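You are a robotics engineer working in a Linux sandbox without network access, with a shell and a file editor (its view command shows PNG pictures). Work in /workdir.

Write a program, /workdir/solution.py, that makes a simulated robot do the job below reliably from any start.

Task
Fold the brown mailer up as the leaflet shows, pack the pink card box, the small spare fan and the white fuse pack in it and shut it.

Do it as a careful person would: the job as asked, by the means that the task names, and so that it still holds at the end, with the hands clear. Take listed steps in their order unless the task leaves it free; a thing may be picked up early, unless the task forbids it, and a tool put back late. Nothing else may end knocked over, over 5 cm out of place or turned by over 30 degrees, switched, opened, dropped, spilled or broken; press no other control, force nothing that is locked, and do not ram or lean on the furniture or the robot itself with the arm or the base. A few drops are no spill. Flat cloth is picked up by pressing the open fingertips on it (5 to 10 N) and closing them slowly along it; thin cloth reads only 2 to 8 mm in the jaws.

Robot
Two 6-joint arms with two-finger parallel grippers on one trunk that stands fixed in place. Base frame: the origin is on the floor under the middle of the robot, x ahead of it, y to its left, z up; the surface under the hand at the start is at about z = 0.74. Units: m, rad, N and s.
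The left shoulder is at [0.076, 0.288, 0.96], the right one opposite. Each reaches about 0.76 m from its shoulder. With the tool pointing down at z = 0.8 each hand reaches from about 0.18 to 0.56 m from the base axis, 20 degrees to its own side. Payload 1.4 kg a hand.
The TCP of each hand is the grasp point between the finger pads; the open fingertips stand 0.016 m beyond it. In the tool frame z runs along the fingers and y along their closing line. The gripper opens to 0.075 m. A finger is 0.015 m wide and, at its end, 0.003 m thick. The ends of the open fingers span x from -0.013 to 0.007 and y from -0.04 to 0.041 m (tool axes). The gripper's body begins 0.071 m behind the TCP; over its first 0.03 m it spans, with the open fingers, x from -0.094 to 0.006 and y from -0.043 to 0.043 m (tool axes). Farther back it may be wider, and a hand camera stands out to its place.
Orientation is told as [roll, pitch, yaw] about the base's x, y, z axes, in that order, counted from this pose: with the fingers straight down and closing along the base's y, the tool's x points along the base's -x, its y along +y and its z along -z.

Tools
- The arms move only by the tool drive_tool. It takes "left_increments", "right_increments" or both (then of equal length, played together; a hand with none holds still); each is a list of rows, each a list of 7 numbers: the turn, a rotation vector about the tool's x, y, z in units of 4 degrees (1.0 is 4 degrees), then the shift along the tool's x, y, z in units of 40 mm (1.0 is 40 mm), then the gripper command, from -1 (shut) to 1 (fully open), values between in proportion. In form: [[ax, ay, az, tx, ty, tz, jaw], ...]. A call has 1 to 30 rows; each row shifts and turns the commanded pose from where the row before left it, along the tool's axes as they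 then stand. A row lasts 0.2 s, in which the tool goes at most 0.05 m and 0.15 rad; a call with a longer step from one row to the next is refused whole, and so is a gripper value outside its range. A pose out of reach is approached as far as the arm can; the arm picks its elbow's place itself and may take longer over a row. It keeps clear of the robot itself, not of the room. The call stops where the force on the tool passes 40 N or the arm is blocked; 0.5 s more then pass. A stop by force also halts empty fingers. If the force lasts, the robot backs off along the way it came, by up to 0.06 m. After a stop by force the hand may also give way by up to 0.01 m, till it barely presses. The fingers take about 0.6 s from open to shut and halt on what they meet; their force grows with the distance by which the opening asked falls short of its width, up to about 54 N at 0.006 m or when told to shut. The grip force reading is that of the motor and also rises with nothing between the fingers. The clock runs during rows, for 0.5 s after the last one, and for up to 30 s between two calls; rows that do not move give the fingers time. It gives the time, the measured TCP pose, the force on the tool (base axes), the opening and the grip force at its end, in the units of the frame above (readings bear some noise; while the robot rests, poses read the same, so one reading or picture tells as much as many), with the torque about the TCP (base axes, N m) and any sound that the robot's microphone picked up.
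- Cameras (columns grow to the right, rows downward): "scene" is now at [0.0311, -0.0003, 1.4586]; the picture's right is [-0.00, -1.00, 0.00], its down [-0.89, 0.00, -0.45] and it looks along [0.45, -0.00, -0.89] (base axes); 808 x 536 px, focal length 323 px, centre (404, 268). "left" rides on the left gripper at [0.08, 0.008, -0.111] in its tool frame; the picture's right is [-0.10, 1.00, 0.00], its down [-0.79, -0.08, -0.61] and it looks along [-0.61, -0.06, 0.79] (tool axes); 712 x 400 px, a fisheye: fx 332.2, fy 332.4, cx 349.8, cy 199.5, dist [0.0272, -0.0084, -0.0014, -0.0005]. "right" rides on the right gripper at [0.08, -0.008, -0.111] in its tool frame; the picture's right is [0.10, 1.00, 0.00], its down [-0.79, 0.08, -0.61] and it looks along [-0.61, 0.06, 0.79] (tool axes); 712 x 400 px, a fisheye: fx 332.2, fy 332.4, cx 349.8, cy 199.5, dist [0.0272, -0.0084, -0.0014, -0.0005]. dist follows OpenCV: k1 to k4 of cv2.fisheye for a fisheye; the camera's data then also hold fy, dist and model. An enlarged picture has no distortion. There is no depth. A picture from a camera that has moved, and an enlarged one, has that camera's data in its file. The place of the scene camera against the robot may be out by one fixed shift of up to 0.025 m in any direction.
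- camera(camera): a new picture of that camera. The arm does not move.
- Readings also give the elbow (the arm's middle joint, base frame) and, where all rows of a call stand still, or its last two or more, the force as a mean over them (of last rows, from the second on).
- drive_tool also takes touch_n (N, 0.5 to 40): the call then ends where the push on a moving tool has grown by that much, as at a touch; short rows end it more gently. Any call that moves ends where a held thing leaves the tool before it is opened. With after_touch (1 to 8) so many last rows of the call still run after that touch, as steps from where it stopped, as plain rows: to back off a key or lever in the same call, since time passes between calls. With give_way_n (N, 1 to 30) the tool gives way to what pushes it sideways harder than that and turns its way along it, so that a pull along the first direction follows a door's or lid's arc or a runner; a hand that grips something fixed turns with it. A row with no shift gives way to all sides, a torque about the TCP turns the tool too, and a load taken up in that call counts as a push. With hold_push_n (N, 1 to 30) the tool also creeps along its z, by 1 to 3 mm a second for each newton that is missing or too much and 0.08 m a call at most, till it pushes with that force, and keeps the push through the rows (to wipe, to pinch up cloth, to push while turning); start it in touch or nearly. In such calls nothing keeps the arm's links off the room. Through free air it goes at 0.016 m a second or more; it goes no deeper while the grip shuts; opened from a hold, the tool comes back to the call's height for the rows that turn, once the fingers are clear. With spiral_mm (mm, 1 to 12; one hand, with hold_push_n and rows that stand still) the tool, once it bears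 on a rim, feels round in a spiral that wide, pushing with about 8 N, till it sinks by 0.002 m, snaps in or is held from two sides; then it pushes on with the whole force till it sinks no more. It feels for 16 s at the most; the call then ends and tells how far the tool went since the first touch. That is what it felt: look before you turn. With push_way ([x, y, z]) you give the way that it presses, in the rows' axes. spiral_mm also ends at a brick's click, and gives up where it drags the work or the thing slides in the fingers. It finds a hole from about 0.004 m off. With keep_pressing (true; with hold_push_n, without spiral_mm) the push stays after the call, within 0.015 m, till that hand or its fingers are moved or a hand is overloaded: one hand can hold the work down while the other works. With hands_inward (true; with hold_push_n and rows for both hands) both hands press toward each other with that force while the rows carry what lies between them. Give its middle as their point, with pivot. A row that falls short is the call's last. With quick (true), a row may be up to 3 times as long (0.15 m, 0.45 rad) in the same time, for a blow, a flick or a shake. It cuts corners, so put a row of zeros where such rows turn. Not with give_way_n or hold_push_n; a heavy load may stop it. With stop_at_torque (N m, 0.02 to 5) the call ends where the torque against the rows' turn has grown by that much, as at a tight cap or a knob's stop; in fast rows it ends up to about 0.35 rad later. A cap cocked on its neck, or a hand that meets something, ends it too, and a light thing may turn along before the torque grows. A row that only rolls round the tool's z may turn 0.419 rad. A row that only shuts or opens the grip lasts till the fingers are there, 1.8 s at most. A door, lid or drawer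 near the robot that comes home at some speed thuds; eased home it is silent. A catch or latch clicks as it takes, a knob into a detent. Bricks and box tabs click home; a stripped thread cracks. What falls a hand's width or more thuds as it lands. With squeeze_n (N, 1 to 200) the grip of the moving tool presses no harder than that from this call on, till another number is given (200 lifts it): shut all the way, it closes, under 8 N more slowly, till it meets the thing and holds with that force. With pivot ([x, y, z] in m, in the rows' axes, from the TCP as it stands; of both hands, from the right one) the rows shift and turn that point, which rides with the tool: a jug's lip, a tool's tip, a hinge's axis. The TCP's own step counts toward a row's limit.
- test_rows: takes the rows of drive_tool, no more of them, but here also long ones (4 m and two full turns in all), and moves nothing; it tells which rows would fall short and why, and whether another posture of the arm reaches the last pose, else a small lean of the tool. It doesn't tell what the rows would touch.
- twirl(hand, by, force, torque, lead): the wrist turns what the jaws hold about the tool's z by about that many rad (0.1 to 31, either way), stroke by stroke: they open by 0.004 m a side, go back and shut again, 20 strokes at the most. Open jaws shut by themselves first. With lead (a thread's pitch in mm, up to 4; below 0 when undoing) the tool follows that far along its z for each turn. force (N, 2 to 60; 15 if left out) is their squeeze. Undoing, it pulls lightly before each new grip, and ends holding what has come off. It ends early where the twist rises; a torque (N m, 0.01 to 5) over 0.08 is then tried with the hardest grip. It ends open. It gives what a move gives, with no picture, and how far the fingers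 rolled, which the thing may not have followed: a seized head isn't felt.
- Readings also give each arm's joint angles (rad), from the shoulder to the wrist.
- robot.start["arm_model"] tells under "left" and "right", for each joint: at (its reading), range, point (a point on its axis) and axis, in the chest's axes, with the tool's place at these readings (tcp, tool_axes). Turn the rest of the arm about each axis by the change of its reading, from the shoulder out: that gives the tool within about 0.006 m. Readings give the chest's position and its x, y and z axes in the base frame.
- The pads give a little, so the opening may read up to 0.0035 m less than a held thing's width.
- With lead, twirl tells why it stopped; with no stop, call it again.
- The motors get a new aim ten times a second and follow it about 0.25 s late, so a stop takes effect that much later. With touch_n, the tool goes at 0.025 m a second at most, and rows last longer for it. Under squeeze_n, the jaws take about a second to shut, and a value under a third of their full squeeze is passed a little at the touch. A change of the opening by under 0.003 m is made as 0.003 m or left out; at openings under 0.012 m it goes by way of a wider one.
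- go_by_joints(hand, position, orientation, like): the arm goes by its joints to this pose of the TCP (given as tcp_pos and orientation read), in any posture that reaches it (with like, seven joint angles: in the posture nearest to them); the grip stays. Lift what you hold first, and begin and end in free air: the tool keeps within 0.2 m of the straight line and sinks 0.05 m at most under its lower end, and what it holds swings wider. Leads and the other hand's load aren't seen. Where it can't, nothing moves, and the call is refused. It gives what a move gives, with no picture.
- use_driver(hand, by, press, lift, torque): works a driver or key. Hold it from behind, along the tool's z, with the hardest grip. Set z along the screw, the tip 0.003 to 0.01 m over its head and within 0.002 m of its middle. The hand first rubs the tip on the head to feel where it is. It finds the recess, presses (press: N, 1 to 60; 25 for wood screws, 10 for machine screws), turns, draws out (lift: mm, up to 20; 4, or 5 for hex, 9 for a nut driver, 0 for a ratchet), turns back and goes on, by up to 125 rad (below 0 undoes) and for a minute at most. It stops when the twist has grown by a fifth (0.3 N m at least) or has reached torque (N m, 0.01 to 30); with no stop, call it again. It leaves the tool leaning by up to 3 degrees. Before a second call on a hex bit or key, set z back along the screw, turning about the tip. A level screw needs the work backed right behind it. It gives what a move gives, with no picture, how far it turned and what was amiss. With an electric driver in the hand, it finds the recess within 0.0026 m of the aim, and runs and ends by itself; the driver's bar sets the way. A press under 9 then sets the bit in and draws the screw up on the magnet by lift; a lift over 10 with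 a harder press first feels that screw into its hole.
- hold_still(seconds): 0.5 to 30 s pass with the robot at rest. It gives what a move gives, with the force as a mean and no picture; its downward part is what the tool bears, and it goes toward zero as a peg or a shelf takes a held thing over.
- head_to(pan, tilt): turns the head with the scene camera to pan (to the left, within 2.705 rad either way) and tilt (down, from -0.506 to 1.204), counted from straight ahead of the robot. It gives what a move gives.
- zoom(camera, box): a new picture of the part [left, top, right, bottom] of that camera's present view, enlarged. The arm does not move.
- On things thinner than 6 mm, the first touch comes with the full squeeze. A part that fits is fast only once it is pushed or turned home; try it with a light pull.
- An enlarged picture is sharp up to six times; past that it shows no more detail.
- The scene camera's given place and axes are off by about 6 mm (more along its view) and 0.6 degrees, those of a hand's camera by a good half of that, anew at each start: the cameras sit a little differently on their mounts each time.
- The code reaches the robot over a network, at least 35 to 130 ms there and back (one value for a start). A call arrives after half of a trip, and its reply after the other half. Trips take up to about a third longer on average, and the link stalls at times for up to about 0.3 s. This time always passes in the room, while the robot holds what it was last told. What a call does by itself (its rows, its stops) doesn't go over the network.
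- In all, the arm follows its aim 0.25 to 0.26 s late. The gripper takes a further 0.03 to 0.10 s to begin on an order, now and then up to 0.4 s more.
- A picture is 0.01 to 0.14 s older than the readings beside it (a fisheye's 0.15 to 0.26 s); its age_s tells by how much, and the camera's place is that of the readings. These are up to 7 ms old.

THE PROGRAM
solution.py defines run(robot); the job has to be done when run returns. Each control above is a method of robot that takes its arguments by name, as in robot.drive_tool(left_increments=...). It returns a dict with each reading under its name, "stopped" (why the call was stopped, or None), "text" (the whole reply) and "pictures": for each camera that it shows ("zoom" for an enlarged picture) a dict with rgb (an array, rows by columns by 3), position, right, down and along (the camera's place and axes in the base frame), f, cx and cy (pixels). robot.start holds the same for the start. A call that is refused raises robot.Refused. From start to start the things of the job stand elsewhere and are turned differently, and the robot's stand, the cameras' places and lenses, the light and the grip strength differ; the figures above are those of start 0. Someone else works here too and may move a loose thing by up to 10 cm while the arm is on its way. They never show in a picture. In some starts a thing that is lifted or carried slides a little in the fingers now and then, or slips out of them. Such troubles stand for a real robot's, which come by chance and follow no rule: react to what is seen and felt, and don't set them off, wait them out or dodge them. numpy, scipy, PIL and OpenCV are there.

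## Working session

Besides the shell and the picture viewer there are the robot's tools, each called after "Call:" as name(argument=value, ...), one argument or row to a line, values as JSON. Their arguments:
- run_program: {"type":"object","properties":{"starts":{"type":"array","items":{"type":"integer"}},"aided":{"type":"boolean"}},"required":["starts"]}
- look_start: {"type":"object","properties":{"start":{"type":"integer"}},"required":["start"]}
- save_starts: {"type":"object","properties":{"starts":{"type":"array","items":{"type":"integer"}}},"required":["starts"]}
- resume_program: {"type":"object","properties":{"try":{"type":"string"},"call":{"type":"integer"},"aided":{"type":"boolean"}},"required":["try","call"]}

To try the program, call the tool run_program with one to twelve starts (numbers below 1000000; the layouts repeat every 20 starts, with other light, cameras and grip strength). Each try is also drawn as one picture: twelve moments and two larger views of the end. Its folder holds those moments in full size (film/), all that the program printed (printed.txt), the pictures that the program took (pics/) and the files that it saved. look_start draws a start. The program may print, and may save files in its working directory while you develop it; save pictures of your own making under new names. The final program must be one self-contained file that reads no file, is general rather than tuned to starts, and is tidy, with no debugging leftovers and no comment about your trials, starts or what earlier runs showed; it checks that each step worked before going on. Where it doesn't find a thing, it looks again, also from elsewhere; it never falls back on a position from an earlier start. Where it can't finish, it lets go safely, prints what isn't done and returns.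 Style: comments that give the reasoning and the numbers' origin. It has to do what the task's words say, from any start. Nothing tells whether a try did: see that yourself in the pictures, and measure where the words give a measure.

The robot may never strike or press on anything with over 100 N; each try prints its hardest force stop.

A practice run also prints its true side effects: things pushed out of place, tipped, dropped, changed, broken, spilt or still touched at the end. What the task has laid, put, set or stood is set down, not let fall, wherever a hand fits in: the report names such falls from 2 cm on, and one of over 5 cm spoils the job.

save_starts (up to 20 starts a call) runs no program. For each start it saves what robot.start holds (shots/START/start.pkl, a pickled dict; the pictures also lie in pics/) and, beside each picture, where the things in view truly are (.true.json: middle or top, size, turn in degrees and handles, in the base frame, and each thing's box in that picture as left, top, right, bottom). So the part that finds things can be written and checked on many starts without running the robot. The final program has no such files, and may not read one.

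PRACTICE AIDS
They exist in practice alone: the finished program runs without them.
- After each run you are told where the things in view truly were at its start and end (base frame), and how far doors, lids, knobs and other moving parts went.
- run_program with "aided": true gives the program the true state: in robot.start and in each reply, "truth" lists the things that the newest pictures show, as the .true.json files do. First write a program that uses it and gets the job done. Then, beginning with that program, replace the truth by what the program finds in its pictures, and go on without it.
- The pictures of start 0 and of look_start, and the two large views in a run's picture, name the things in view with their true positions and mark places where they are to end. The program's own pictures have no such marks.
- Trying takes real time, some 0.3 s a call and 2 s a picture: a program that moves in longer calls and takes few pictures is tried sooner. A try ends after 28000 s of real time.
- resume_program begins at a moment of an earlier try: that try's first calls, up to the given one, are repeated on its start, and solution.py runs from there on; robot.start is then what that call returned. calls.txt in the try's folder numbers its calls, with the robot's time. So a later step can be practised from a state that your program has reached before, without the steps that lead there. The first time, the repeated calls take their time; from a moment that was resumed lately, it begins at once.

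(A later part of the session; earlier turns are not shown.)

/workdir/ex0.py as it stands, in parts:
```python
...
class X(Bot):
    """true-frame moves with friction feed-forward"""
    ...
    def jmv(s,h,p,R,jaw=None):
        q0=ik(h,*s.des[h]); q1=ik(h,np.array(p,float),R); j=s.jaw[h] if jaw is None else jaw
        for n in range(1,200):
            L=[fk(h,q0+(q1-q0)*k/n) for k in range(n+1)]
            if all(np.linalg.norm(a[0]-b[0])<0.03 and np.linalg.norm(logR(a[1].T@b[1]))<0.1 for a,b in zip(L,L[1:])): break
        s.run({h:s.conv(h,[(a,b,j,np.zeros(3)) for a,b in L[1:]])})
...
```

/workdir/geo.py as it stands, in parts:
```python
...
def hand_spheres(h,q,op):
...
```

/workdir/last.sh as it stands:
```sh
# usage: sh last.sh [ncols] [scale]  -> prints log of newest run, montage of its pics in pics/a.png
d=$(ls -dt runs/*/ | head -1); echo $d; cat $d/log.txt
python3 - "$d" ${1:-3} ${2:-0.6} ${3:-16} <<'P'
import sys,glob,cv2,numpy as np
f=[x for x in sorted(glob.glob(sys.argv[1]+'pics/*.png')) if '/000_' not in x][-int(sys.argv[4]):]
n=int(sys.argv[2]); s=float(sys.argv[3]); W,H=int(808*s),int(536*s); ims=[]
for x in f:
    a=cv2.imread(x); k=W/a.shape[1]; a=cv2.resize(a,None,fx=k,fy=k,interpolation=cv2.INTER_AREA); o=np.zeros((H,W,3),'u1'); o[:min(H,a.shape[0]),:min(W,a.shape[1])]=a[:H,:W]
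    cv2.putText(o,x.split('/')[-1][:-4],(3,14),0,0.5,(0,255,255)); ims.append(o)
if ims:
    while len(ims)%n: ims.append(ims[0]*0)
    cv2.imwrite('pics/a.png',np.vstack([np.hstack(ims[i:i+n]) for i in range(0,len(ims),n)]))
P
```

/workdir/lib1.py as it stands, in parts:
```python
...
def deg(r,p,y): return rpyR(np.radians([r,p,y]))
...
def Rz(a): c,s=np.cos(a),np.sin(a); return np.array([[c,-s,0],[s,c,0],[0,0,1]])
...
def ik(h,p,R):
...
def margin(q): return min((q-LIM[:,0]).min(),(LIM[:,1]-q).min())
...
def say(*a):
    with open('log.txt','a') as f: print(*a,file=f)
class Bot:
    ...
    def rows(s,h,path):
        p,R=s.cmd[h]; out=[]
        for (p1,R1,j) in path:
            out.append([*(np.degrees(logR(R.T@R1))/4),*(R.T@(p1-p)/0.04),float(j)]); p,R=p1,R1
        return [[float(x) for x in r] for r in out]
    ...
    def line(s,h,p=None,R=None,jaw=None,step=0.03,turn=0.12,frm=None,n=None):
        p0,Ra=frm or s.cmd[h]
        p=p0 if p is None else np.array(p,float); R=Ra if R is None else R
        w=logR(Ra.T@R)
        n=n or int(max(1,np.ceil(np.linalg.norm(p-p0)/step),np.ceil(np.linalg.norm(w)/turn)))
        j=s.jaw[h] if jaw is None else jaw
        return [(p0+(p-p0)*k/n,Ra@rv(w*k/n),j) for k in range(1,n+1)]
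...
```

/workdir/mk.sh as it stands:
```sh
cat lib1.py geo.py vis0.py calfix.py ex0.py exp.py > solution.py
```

Call:
run_program(
  starts=[7],
  aided=true,
)

```text
start 7: the program ran to its end; ended at 65 s after 44 calls; force stops 0; side effects: spares box is still touched; spares box back is still touched; picture: runs/023_start7/film.png
truly, at the start (base frame, m): brown mailer middle [0.471, -0.017, 0.741], turned -84.0 degrees; pink card box middle [0.396, -0.326, 0.748], turned 34.0 degrees; brown mailer inside top [0.475, -0.017, 0.743], turned -84.0 degrees; small spare fan middle [0.555, 0.193, 0.748], turned 56.0 degrees; white fuse pack middle [0.508, -0.331, 0.748], turned 91.0 degrees; brown mailer right front ear middle [0.401, -0.132, 0.741], turned to -0.0 degrees (shut 90.0, open 0.0); brown mailer right inner wall middle [0.49, -0.205, 0.741], turned to -0.0 degrees (shut 90.0, open 0.0); brown mailer right wall top middle [0.487, -0.171, 0.741], turned to -0.0 degrees (shut 90.0, open 0.0); brown mailer right outer wall middle [0.483, -0.136, 0.741], turned to -0.0 degrees (shut 90.0, open 0.0); brown mailer front wall middle [0.389, -0.026, 0.741], turned to 0.0 degrees (shut 90.0, open 0.0); brown mailer right back ear middle [0.563, -0.116, 0.741], turned to 0.0 degrees (shut 90.0, open 0.0); brown mailer left inner wall middle [0.451, 0.171, 0.741], turned to -0.0 degrees (shut 90.0, open 0.0); brown mailer left front ear middle [0.379, 0.082, 0.741], turned to -0.0 degrees (shut 90.0, open 0.0); brown mailer back wall middle [0.554, -0.008, 0.741], turned to -0.0 degrees (shut 90.0, open 0.0); brown mailer left wall top middle [0.455, 0.137, 0.741], turned to -0.0 degrees (shut 90.0, open 0.0); brown mailer right lid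 wing middle [0.645, -0.1, 0.741], turned to 0.0 degrees (shut 90.0, open 0.0)
truly, at the end (base frame, m): brown mailer middle [0.422, -0.023, 0.741], turned -83.0 degrees; pink card box middle [0.396, -0.326, 0.748], turned 34.0 degrees; brown mailer inside top [0.426, -0.022, 0.743], turned -83.0 degrees; small spare fan middle [0.555, 0.193, 0.748], turned 56.0 degrees; white fuse pack middle [0.508, -0.331, 0.748], turned 91.0 degrees; brown mailer left back ear middle [0.491, 0.093, 0.742], turned to 0.1 degrees (shut 90.0, open 0.0); brown mailer back wall middle [0.505, -0.013, 0.741], turned to -0.0 degrees (shut 90.0, open 0.0); brown mailer left outer wall middle [0.408, 0.096, 0.742], turned to 0.6 degrees (shut 90.0, open 0.0); brown mailer left wall top middle [0.404, 0.131, 0.742], turned to -0.2 degrees (shut 90.0, open 0.0); brown mailer front wall middle [0.34, -0.032, 0.742], turned to 1.0 degrees (shut 90.0, open 0.0); brown mailer right front ear middle [0.353, -0.139, 0.742], turned to 0.0 degrees (shut 90.0, open 0.0); brown mailer left front ear middle [0.329, 0.074, 0.742], turned to 0.0 degrees (shut 90.0, open 0.0); brown mailer left lid wing middle [0.574, 0.095, 0.742], turned to 0.2 degrees (shut 90.0, open 0.0); brown mailer lid middle [0.585, -0.004, 0.742], turned to 0.6 degrees (shut 90.0, open 0.0); brown mailer left inner wall middle [0.4, 0.165, 0.742], turned to 0.1 degrees (shut 90.0, open 0.0); brown mailer right outer wall middle [0.436, -0.142, 0.742], turned to 0.1 degrees (shut 90.0, open 0.0)
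truly, parts that move: brown mailer right front ear turns from 90 (shut) to 0 (open) degrees: -0 at the start, -0 to -0 on the way, 0 at the end; brown mailer right inner wall turns from 90 (shut) to 0 (open) degrees: -0 at the start, -0 to 0.1 on the way, 0.1 at the end; brown mailer right wall top turns from 90 (shut) to 0 (open) degrees: -0 at the start, -0.1 to -0 on the way, -0.1 at the end; brown mailer right outer wall turns from 90 (shut) to 0 (open) degrees: -0 at the start, -0 to 0.1 on the way, 0.1 at the end; brown mailer front wall turns from 90 (shut) to 0 (open) degrees: 0 at the start, 0 to 3.9 on the way, 1 at the end; brown mailer right back ear turns from 90 (shut) to 0 (open) degrees: 0 at the start, 0 to 0 on the way, 0 at the end; brown mailer left inner wall turns from 90 (shut) to 0 (open) degrees: -0 at the start, -0 to 0.1 on the way, 0.1 at the end; brown mailer left front ear turns from 90 (shut) to 0 (open) degrees: -0 at the start, -0 to -0 on the way, 0 at the end
```

```bash
cd /workdir && sed -i 's/\[-16:\]/[-int(sys.argv[4]):]/; s/\${2:-0.6} <</${2:-0.6} ${3:-16} <</' last.sh && sh last.sh 4 0.5 12
```

```text
runs/023_start7/
   look 
   look M[0.422, -0.023, 0.742],-83.0,0 
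hold l[-45.1, 32.3, -1.9] F[1, -1, -24] M[0.422, -0.023, 0.741],-83.0,0 
down r[225.4, -27.6, -0.9] F[-1, 1, -6] 
in r[218.9, -27.5, -0.9] F[-7, 5, -7] 
unl r[220.0, -26.6, 0.1] F[-1, 2, 2] 
arc r[213.5, -25.4, 10.4] F[0, -1, 3] 
arc r[180.1, -30.9, 50.8] F[0, 1, 2] 
held r[179.7, -30.4, 51.3] F[-1, 0, 2] 
off r[234.5, -25.9, 57.1] F[1, 0, 1] 
down r[136.2, 171.1, -2.2] F[-1, 0, -5] 
in r[125.9, 171.3, -2.2] F[-6, 6, -5] 
unl r[128.7, 174.2, 0.4] F[-3, 8, 0] rlw=1
arc r[128.0, 174.2, 4.5] F[0, -7, 2] rlw=4
arc r[106.5, 168.7, 25.3] F[-2, 6, 0] lr=1
held r[106.8, 169.8, 26.6] F[-1, 0, 2] lr=1
off r[151.7, 174.0, 29.1] F[2, -7, 2] lr=1
down r[51.6, -122.6, 0.7] F[0, 0, -9] lr=1
in r[52.5, -111.7, 1.3] F[-1, 8, -5] low=1 lr=1
unl r[51.2, -113.7, 1.3] F[-2, 6, -2] low=1 lr=1
arc r[51.5, -113.1, 7.3] F[0, 1, 3] fw=4 low=1 lr=1
arc r[48.3, -85.3, 40.1] F[1, 0, 3] fw=1 low=1 lr=1
held r[48.2, -84.8, 40.4] F[0, 0, 2] fw=1 low=1 lr=1
off r[48.3, -129.6, 40.5] F[1, -4, 2] fw=1 low=1 lr=1
```

View /workdir/pics/a.png

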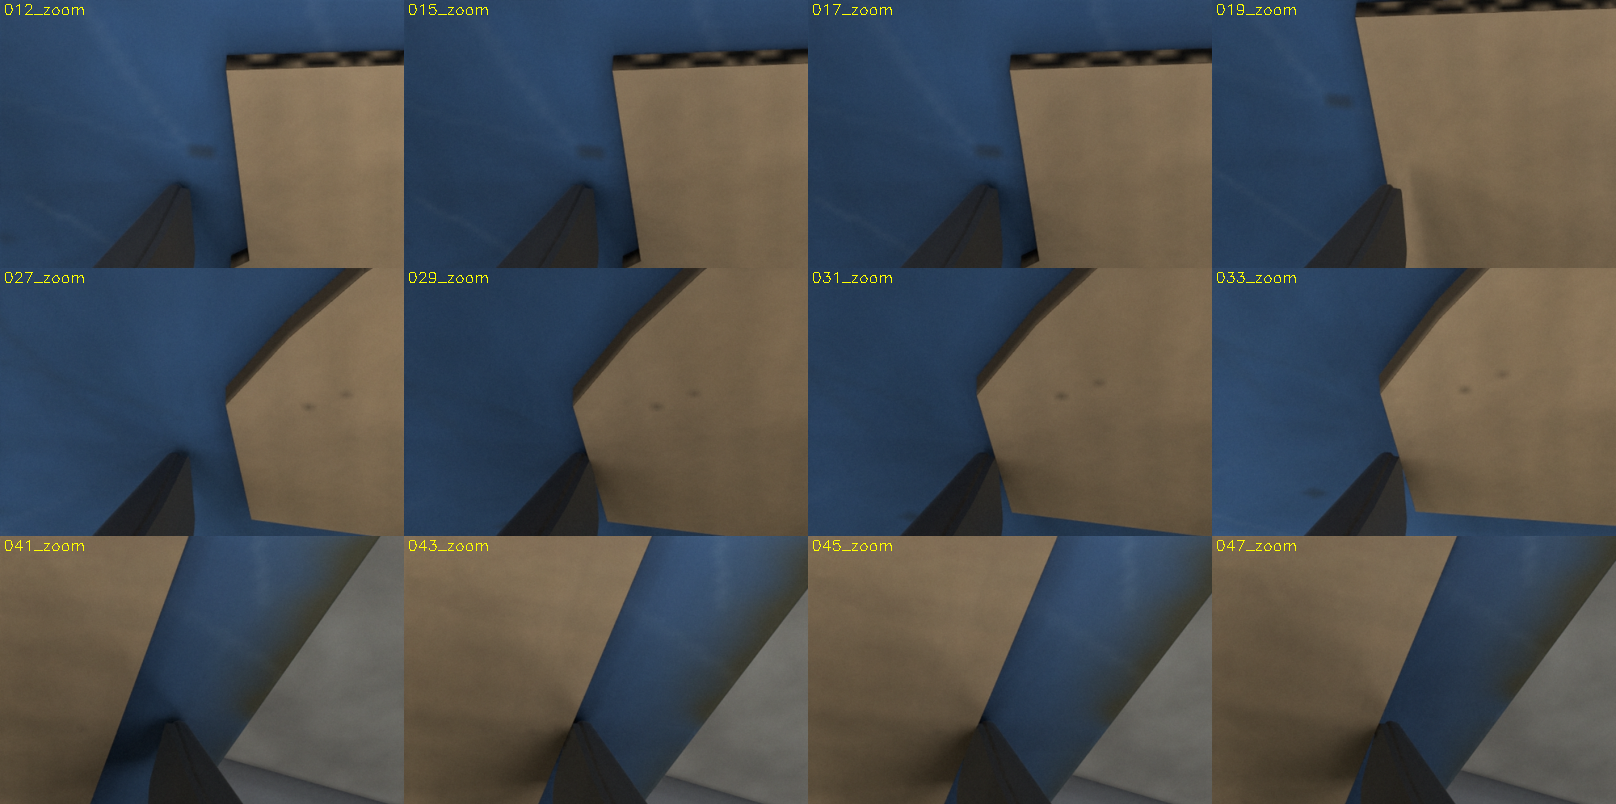

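```bash
cd /workdir
cat > exp.py <<'E'
START=7
def run(robot):
    b=X(robot); rng=np.random.default_rng(1); out=[]
    b.jmv('left',[0.25,0.48,0.98],deg(0,0,0)); b.jmv('right',[0.33,-0.2,0.9],deg(0,0,0))
    h='right'
    while len(out)<60:
        R=deg(rng.uniform(-10,65),rng.uniform(-35,10),0); R=R@Rz(rng.uniform(-1.8,1.8)); y=rng.uniform(-0.25,0.05); z=rng.uniform(0.74,0.80)
        if margin(ik(h,np.array([0.34,y,z]),R))<0.05 or margin(ik(h,np.array([0.2,y,z]),R))<0.05: continue
        L=b.line(h,[0.36,y,z],R,n=8); L+=b.line(h,[0.14,y,z],R,frm=L[-1][:2],n=22)
        r=robot.test_rows(right_increments=b.rows(h,L)); out.append((L,r['text']))
    pickle.dump(out,open('log.pkl','wb'))
    for L,t in out[:3]: say(t)
E
sh mk.sh
```

```text
(no output)
```

Call:
run_program(
  starts=[7],
)

```text
start 7: the program ran to its end; ended at 7 s after 62 calls; force stops 0; side effects: none; picture: runs/024_start7/film.png
truly, at the start (base frame, m): brown mailer middle [0.471, -0.017, 0.741], turned -84.0 degrees; pink card box middle [0.396, -0.326, 0.748], turned 34.0 degrees; brown mailer inside top [0.475, -0.017, 0.743], turned -84.0 degrees; small spare fan middle [0.555, 0.193, 0.748], turned 56.0 degrees; white fuse pack middle [0.508, -0.331, 0.748], turned 91.0 degrees; brown mailer right front ear middle [0.401, -0.132, 0.741], turned to -0.0 degrees (shut 90.0, open 0.0); brown mailer right inner wall middle [0.49, -0.205, 0.741], turned to -0.0 degrees (shut 90.0, open 0.0); brown mailer right wall top middle [0.487, -0.171, 0.741], turned to -0.0 degrees (shut 90.0, open 0.0); brown mailer right outer wall middle [0.483, -0.136, 0.741], turned to -0.0 degrees (shut 90.0, open 0.0); brown mailer front wall middle [0.389, -0.026, 0.741],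 turned to 0.0 degrees (shut 90.0, open 0.0); brown mailer right back ear middle [0.563, -0.116, 0.741], turned to 0.0 degrees (shut 90.0, open 0.0); brown mailer left inner wall middle [0.451, 0.171, 0.741], turned to -0.0 degrees (shut 90.0, open 0.0); brown mailer left front ear middle [0.379, 0.082, 0.741], turned to -0.0 degrees (shut 90.0, open 0.0); brown mailer back wall middle [0.554, -0.008, 0.741], turned to -0.0 degrees (shut 90.0, open 0.0); brown mailer left wall top middle [0.455, 0.137, 0.741], turned to -0.0 degrees (shut 90.0, open 0.0); brown mailer right lid wing middle [0.645, -0.1, 0.741], turned to 0.0 degrees (shut 90.0, open 0.0)
truly, at the end (base frame, m): brown mailer middle [0.471, -0.017, 0.741], turned -84.0 degrees; pink card box middle [0.396, -0.326, 0.748], turned 34.0 degrees; brown mailer inside top [0.475, -0.017, 0.743], turned -84.0 degrees; small spare fan middle [0.555, 0.193, 0.748], turned 56.0 degrees; white fuse pack middle [0.508, -0.331, 0.748], turned 91.0 degrees; brown mailer right front ear middle [0.401, -0.132, 0.741], turned to -0.0 degrees (shut 90.0, open 0.0); brown mailer right wall top middle [0.487, -0.171, 0.741], turned to -0.0 degrees (shut 90.0, open 0.0); brown mailer right inner wall middle [0.49, -0.205, 0.741], turned to -0.0 degrees (shut 90.0, open 0.0); brown mailer right outer wall middle [0.483, -0.136, 0.741], turned to -0.0 degrees (shut 90.0, open 0.0); brown mailer front wall middle [0.389, -0.026, 0.741], turned to 0.0 degrees (shut 90.0, open 0.0); brown mailer right back ear middle [0.563, -0.116, 0.741], turned to 0.0 degrees (shut 90.0, open 0.0); brown mailer left front ear middle [0.379, 0.082, 0.741], turned to -0.0 degrees (shut 90.0, open 0.0); brown mailer back wall middle [0.554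, -0.008, 0.741], turned to -0.0 degrees (shut 90.0, open 0.0); brown mailer left outer wall middle [0.459, 0.102, 0.741], turned to -0.0 degrees (shut 90.0, open 0.0); brown mailer right lid wing middle [0.645, -0.1, 0.741], turned to 0.0 degrees (shut 90.0, open 0.0); brown mailer left wall top middle [0.455, 0.137, 0.741], turned to -0.0 degrees (shut 90.0, open 0.0)
truly, parts that move: brown mailer right front ear turns from 90 (shut) to 0 (open) degrees: -0 at the start, -0 to -0 on the way, -0 at the end; brown mailer right inner wall turns from 90 (shut) to 0 (open) degrees: -0 at the start, -0 to -0 on the way, -0 at the end; brown mailer right wall top turns from 90 (shut) to 0 (open) degrees: -0 at the start, -0 to -0 on the way, -0 at the end; brown mailer right outer wall turns from 90 (shut) to 0 (open) degrees: -0 at the start, -0 to -0 on the way, -0 at the end; brown mailer front wall turns from 90 (shut) to 0 (open) degrees: 0 at the start, 0 to 0 on the way, 0 at the end; brown mailer right back ear turns from 90 (shut) to 0 (open) degrees: 0 at the start, 0 to 0 on the way, 0 at the end; brown mailer left inner wall turns from 90 (shut) to 0 (open) degrees: -0 at the start, -0 to -0 on the way, -0 at the end; brown mailer left front ear turns from 90 (shut) to 0 (open) degrees: -0 at the start, -0 to -0 on the way, -0 at the end
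```

```bash
cd /workdir && sh last.sh 4 0.5 12 | cut -c1-700
```

```text
runs/024_start7/
right hand would fall short: row 23, 24, 25, 26, 27, 28, 29, 30 (row 23: the arm would meet the robot's body; short by 0.009 m and 0.0 rad; no clear posture reaches the last pose from here)
right hand would fall short: row 19, 20, 21, 22, 23, 24, 25, 26, 27, 28, 29, 30 (row 19: the arm would meet the robot's body; short by 0.008 m and 0.0 rad; no clear posture reaches the last pose from here)
right hand would fall short: row 20, 21, 22, 23, 24, 25, 26, 27, 28, 29, 30 (row 20: the arm would meet the robot's body; short by 0.01 m and 0.0 rad; no clear posture reaches the last pose from here)
```

```bash
cd /workdir && cat > t11.py <<'E'
exec(open('lib1.py').read()); exec(open('geo.py').read()); import re
out=pickle.load(open('runs/024_start7/log.pkl','rb')); rows=[]
for L,t in out:
    m=re.search(r'\(row (\d+): ([^;]*);.*?short by ([\d.]+)',t)
    if not m: k=29; why='none'; d=0
    else: k=int(m[1])-1; why=m[2]; d=float(m[3])
    p,R,_=L[k]; p=p+[d,0,0]; S=hand_spheres('right',ik('right',p,R),0.075)
    g=np.hypot(np.maximum(S[:,0]-0.162,0),np.maximum(np.abs(S[:,2]-0.885)-0.01,0))-S[:,3]; i=g.argmin()
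    rows.append((i,round(g[i]*1000),round(p[0],3),why[-12:],np.round(S[i],3).tolist()))
for r in sorted(rows): print(*r)
E
python3 t11.py
```

```text
25 24 0.24 robot's body [0.182, -0.221, 0.859, 0.002]
27 16 0.228 robot's body [0.18, -0.024, 0.872, 0.002]
27 36 0.219 robot's body [0.188, 0.056, 0.848, 0.002]
27 37 0.219 robot's body [0.195, -0.197, 0.855, 0.002]
27 41 0.222 robot's body [0.191, -0.003, 0.843, 0.002]
73 9 0.246 robot's body [0.2, -0.007, 0.907, 0.031]
74 -15 0.257 robot's body [0.17, 0.077, 0.909, 0.031]
79 -20 0.197 robot's body [0.134, -0.253, 0.881, 0.02]
79 -20 0.2 robot's body [0.146, -0.345, 0.877, 0.02]
79 -20 0.204 robot's body [0.162, 0.054, 0.875, 0.02]
79 -20 0.219 robot's body [0.097, 0.001, 0.875, 0.02]
79 -19 0.17 robot's body [0.098, -0.184, 0.874, 0.02]
79 -19 0.19 robot's body [0.088, 0.006, 0.896, 0.02]
79 -17 0.23 robot's body [0.165, -0.121, 0.877, 0.02]
79 -16 0.211 robot's body [0.154, -0.16, 0.899, 0.02]
79 -15 0.175 robot's body [0.109, -0.005, 0.9, 0.02]
79 -15 0.19 robot's body [0.114, -0.229, 0.9, 0.02]
79 -15 0.23 robot's body [0.165, -0.179, 0.871, 0.02]
79 -14 0.245 robot's body [0.166, -0.211, 0.871, 0.02]
79 -12 0.191 robot's body [0.132, -0.053, 0.903, 0.02]
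79 -11 0.234 robot's body [0.171, -0.278, 0.882, 0.02]
79 -11 0.275 robot's body [0.169, -0.24, 0.869, 0.02]
79 -10 0.269 robot's body [0.17, -0.187, 0.869, 0.02]
79 -9 0.204 robot's body [0.173, -0.088, 0.883, 0.02]
79 -8 0.225 robot's body [0.141, -0.207, 0.907, 0.02]
79 -8 0.23 robot's body [0.142, -0.073, 0.907, 0.02]
79 -8 0.274 robot's body [0.171, -0.113, 0.866, 0.02]
79 -4 0.285 robot's body [0.174, -0.048, 0.864, 0.02]
79 2 0.229 robot's body [0.184, -0.262, 0.878, 0.02]
79 5 0.279 robot's body [0.18, -0.04, 0.858, 0.02]
79 9 0.295 robot's body [0.184, -0.081, 0.855, 0.02]
79 11 0.228 robot's body [0.187, -0.255, 0.857, 0.02]
79 14 0.277 robot's body [0.181, -0.109, 0.846, 0.02]
79 15 0.316 robot's body [0.183, -0.021, 0.847, 0.02]
79 18 0.248 robot's body [0.18, -0.081, 0.842, 0.02]
79 18 0.267 robot's body [0.184, -0.042, 0.844, 0.02]
79 18 0.3 robot's body [0.18, -0.138, 0.842, 0.02]
79 21 0.258 robot's body [0.185, -0.161, 0.841, 0.02]
79 21 0.31 robot's body [0.183, -0.048, 0.839, 0.02]
79 23 0.235 robot's body [0.187, -0.058, 0.84, 0.02]
79 24 0.224 robot's body [0.206, -0.208, 0.885, 0.02]
79 25 0.276 robot's body [0.185, -0.304, 0.836, 0.02]
79 28 0.289 robot's body [0.184, -0.05, 0.833, 0.02]
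79 29 0.295 robot's body [0.183, -0.127, 0.83, 0.02]
79 34 0.219 robot's body [0.216, -0.183, 0.865, 0.02]
79 51 0.271 robot's body [0.182, -0.325, 0.807, 0.02]
79 55 0.277 robot's body [0.184, -0.14, 0.803, 0.02]
79 79 0.277 robot's body [0.17, -0.332, 0.777, 0.02]
81 -9 0.249 robot's body [0.178, -0.113, 0.916, 0.036]
81 2 0.244 robot's body [0.195, -0.023, 0.914, 0.036]
81 22 0.239 robot's body [0.219, -0.169, 0.905, 0.036]
81 48 0.271 robot's body [0.246, -0.347, 0.894, 0.036]
83 3 0.234 robot's body [0.188, -0.116, 0.936, 0.045]
83 5 0.217 robot's body [0.205, -0.17, 0.922, 0.045]
83 6 0.264 robot's body [0.184, -0.171, 0.942, 0.045]
83 37 0.239 robot's body [0.218, -0.144, 0.955, 0.045]
83 39 0.25 robot's body [0.225, -0.149, 0.951, 0.045]
83 39 0.309 robot's body [0.232, -0.18, 0.942, 0.045]
83 48 0.307 robot's body [0.23, -0.075, 0.958, 0.045]
83 54 0.286 robot's body [0.228, -0.179, 0.968, 0.045]
```

```bash
cd /workdir && ls && wc -l *.py
```

```text
cal.pkl
calfix.py
ex0.py
exp.py
geo.py
grip.py
last.sh
lib0.py
lib1.py
mk.sh
pics
rect.py
runs
shots
solution.py
start0
t1.py
t10.py
t11.py
t2.py
t3.py
t4.py
t5.py
t6.py
t7.py
t8.py
t9.py
vis0.py
    9 calfix.py
   75 ex0.py
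   12 exp.py
   20 geo.py
   22 grip.py
   78 lib0.py
   90 lib1.py
   35 rect.py
  268 solution.py
   17 t1.py
    7 t10.py
   10 t11.py
   16 t2.py
   23 t3.py
   15 t4.py
   19 t5.py
   23 t6.py
   26 t7.py
    7 t8.py
   14 t9.py
   62 vis0.py
  848 total
```

```bash
cd /workdir && cat lib1.py geo.py
```

```text
import numpy as np, cv2, pickle
from scipy.spatial.transform import Rotation as Rot
np.set_printoptions(precision=4, suppress=True, linewidth=200)
R0 = np.diag([-1.0, 1.0, -1.0])
SG={'left':1,'right':-1}
def rv(v): return cv2.Rodrigues(np.asarray(v,float))[0]
def logR(R): return Rot.from_matrix(R).as_rotvec()
def rpyR(o): return Rot.from_euler('xyz', o).as_matrix() @ R0
def Rrpy(R): return Rot.from_matrix(R @ R0).as_euler('xyz')
def deg(r,p,y): return rpyR(np.radians([r,p,y]))
def Rx(a): c,s=np.cos(a),np.sin(a); return np.array([[1,0,0],[0,c,-s],[0,s,c]])
def Ry(a): c,s=np.cos(a),np.sin(a); return np.array([[c,0,s],[0,1,0],[-s,0,c]])
def Rz(a): c,s=np.cos(a),np.sin(a); return np.array([[c,-s,0],[s,c,0],[0,0,1]])
RT=np.array([[0,0,1.],[0,1,0],[-1,0,0]])
LIM=np.array([[-2.5831,3.0194],[-1.5359,2.0595],[0.0349,3.0543],[-1.5359,1.5359],[0.0349,3.1067],[-2.0595,2.0595]])
WT=np.array([0.044,0,0.1663])
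def chain(h,q):
    sg=SG[h]; B=Rz(-sg*q[0]); p1=np.array([0.06,0.3*sg,0.96]); p2=p1+B@[0.02,0,0]
    A2=B@Ry(q[1]); p3=p2+A2@[0,0,0.264]; A3=A2@Ry(q[2]-np.pi/2); p4=p3+A3@[0.245,0,0.06]
    A4=A3@Ry(q[3]); w=p4+A4@[0.074,0,0]; A5=A4@Rz(sg*(q[4]-np.pi/2)); R=A5@Rx(-sg*q[5])@RT
    return w+R@WT,R,np.array([p1,p2,p3,p4,w,w]),np.array([[0,0,-sg],B[:,1],B[:,1],B[:,1],sg*A4[:,2],-sg*A5[:,0]])
def fk(h,q): return chain(h,q)[:2]
def ik(h,p,R):
    sg=SG[h]; w=np.asarray(p)-R@WT-[0.06,0.3*sg,0.96]; az=np.arctan2(w[1],w[0]); M=Rz(-az)@R@RT.T
    phi=np.arctan2(-M[2,0],M[0,0]); b=np.arcsin(np.clip(M[1,0],-1,1))
    if phi<-np.pi/2: phi+=2*np.pi
    N=(Ry(phi)@Rz(b)).T@M; c=np.arctan2(N[2,1],N[1,1])
    r=np.hypot(w[0],w[1])-0.02-0.074*np.cos(phi); z=w[2]+0.074*np.sin(phi)
    l1,l2=0.264,np.hypot(0.245,0.06); d=(r*r+z*z-l1*l1-l2*l2)/(2*l1*l2); e=np.arccos(np.clip(d,-1,1))
    q2=np.arctan2(r,z)-np.arctan2(l2*np.sin(e),l1+l2*np.cos(e)); q3=e+np.arctan2(0.06,0.245)
    if d>1: q3=-d
    return np.array([-sg*az,q2,q3,phi-q2-q3+np.pi/2,np.pi/2+sg*b,-sg*c])
def margin(q): return min((q-LIM[:,0]).min(),(LIM[:,1]-q).min())
def axesR(z,x=None,y=None):
    z=np.array(z,float); z/=np.linalg.norm(z)
    if x is None: x=np.cross(y,z)
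    x=np.array(x,float); x-=z*(x@z); x/=np.linalg.norm(x)
    return np.c_[x,np.cross(z,x),z]
LOG=[]
def say(*a):
    with open('log.txt','a') as f: print(*a,file=f)
class Bot:
    def __init__(s, robot):
        s.robot=robot; s.last=robot.start; s.cmd={}; s.jaw={}; s.log=[]
        for h in SG:
            s.cmd[h]=s.pose(h); s.jaw[h]=min(1,s.last[h+'_opening']/0.075*2-1)
    def pose(s,h): return np.array(s.last[h+'_tcp_pos']), rpyR(s.last[h+'_orientation'])
    def q(s,h): return ik(h,*s.pose(h))
    def rows(s,h,path):
        p,R=s.cmd[h]; out=[]
        for (p1,R1,j) in path:
            out.append([*(np.degrees(logR(R.T@R1))/4),*(R.T@(p1-p)/0.04),float(j)]); p,R=p1,R1
        return [[float(x) for x in r] for r in out]
    def run(s,paths,**kw):
        n=max(len(p) for p in paths.values())
        paths={h:p+[p[-1]]*(n-len(p)) for h,p in paths.items()}
        for h,p in paths.items():
            m=min(margin(ik(h,*e[:2])) for e in p)
            if m<0.01: raise RuntimeError(f'out of reach {h} {m} {p[-1][0]} {ik(h,*p[-1][:2])}')
        for i in range(0,n,30):
            a={h+'_increments':s.rows(h,p[i:i+30]) for h,p in paths.items()}
            s.last=s.robot.drive_tool(**a,**kw)
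            for h,p in paths.items():
                e=p[i:i+30][-1]; s.cmd[h]=(e[0],e[1]); s.jaw[h]=e[2]
            s.log.append((dict(s.cmd),s.last))
            odd=[l for l in s.last['text'].split('\n') if not l.startswith(('time:','left_','right_','chest ','head pan','left joints allow','right joints allow'))]
            if odd: say('NOTE',*odd)
            if s.last['stopped']:
                say('STOPPED',s.last['stopped']); break
        return s.last
    def line(s,h,p=None,R=None,jaw=None,step=0.03,turn=0.12,frm=None,n=None):
        p0,Ra=frm or s.cmd[h]
        p=p0 if p is None else np.array(p,float); R=Ra if R is None else R
        w=logR(Ra.T@R)
        n=n or int(max(1,np.ceil(np.linalg.norm(p-p0)/step),np.ceil(np.linalg.norm(w)/turn)))
        j=s.jaw[h] if jaw is None else jaw
        return [(p0+(p-p0)*k/n,Ra@rv(w*k/n),j) for k in range(1,n+1)]
    def jline(s,h,p,R,jaw=None):
        q0=ik(h,*s.cmd[h]); q1=ik(h,np.array(p,float),R); j=s.jaw[h] if jaw is None else jaw
        for n in range(1,200):
            L=[fk(h,q0+(q1-q0)*k/n) for k in range(n+1)]
            if all(np.linalg.norm(a[0]-b[0])<0.04 and np.linalg.norm(logR(a[1].T@b[1]))<0.14 for a,b in zip(L,L[1:])): break
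        return [(a,b,j) for a,b in L[1:]]
    def go(s,h,p=None,R=None,jaw=None,step=0.03,hold=0,**kw):
        L=s.line(h,p,R,jaw,step); return s.run({h:L+[L[-1]]*hold},**kw)
    def jgo(s,h,p,R,jaw=None,hold=0,**kw):
        L=s.jline(h,p,R,jaw); return s.run({h:L+[L[-1]]*hold},**kw)
    def show(s,h,tag=''):
        p,R=s.pose(h); pc,Rc=s.cmd[h]
        say(tag,h[0],'t',s.last['time'],'p',p,'err mm',np.round((p-pc)*1000,1),'deg',np.round(np.degrees(logR(R@Rc.T)),1),'F',s.last[h+'_force'],'op',s.last[h+'_opening'])
def finger_pts(sg,op):
    """outline points of one finger (tool frame, m)"""
    prof=[(6.5,16,3),(-6,16,3),(6.5,3,5.5),(-19,3,5.5),(6.5,-11,8),(-34,-11,8),(6.5,-30,14),(-24,-30,14),(-54,-30,14),(6.5,-50,20),(-34,-50,20),(-73,-48,20),(6.5,-64,20),(-44,-64,20),(-94,-58,20)]
    return np.array([(x,sg*(op*500+k*t),z) for x,z,t in prof for k in (0,1)])/1000
def hand_spheres(h,q,op):
    p,R,P,A=chain(h,q); S=[]
    for sg in (1,-1): S+=[(*(p+R@a),0.002) for a in finger_pts(sg,op)]
    for x in (-80,-56,-32,-8):
        for y in (-29,0,29): S.append((*(p+R@np.array([x,y,-74])/1000),0.017))
    for z in (-105,-130,-155): S.append((*(p+R@np.array([-44,0,z])/1000),0.031))
    for x,r in ((5,8),(25,8),(45,8),(62,8),(84,20)): S.append((*(p+R@np.array([x,SG[h]*8*(x+20)/104,-118])/1000),r/1000))
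    up=SG[h]*A[4]; ax=(P[4]-P[3])/0.074
    S.append((*(P[4]+0.055*up),0.042)); S.append((*P[4],0.036)); S.append((*(P[3]+0.04*up+0.03*ax),0.036)); S.append((*P[3],0.045))
    fa=Rz(-SG[h]*q[0])@Ry(q[1]+q[2]-np.pi/2)[:,0]
    for t in np.linspace(0.03,0.24,7): S.append((*(P[3]-fa*t),0.042))
    return np.array(S)
def gap(A,B): return (np.linalg.norm(A[:,None,:3]-B[None,:,:3],axis=2)-A[:,None,3]-B[None,:,3]).min()
def stand_gap(S):
    d=np.hypot(np.maximum(S[:,0]-0.162,0),np.maximum(np.abs(S[:,2]-0.885)-0.01,0))-S[:,3]
    return min(d.min(),(np.hypot(S[:,0],S[:,1])-S[:,3]-0.06).min())
```

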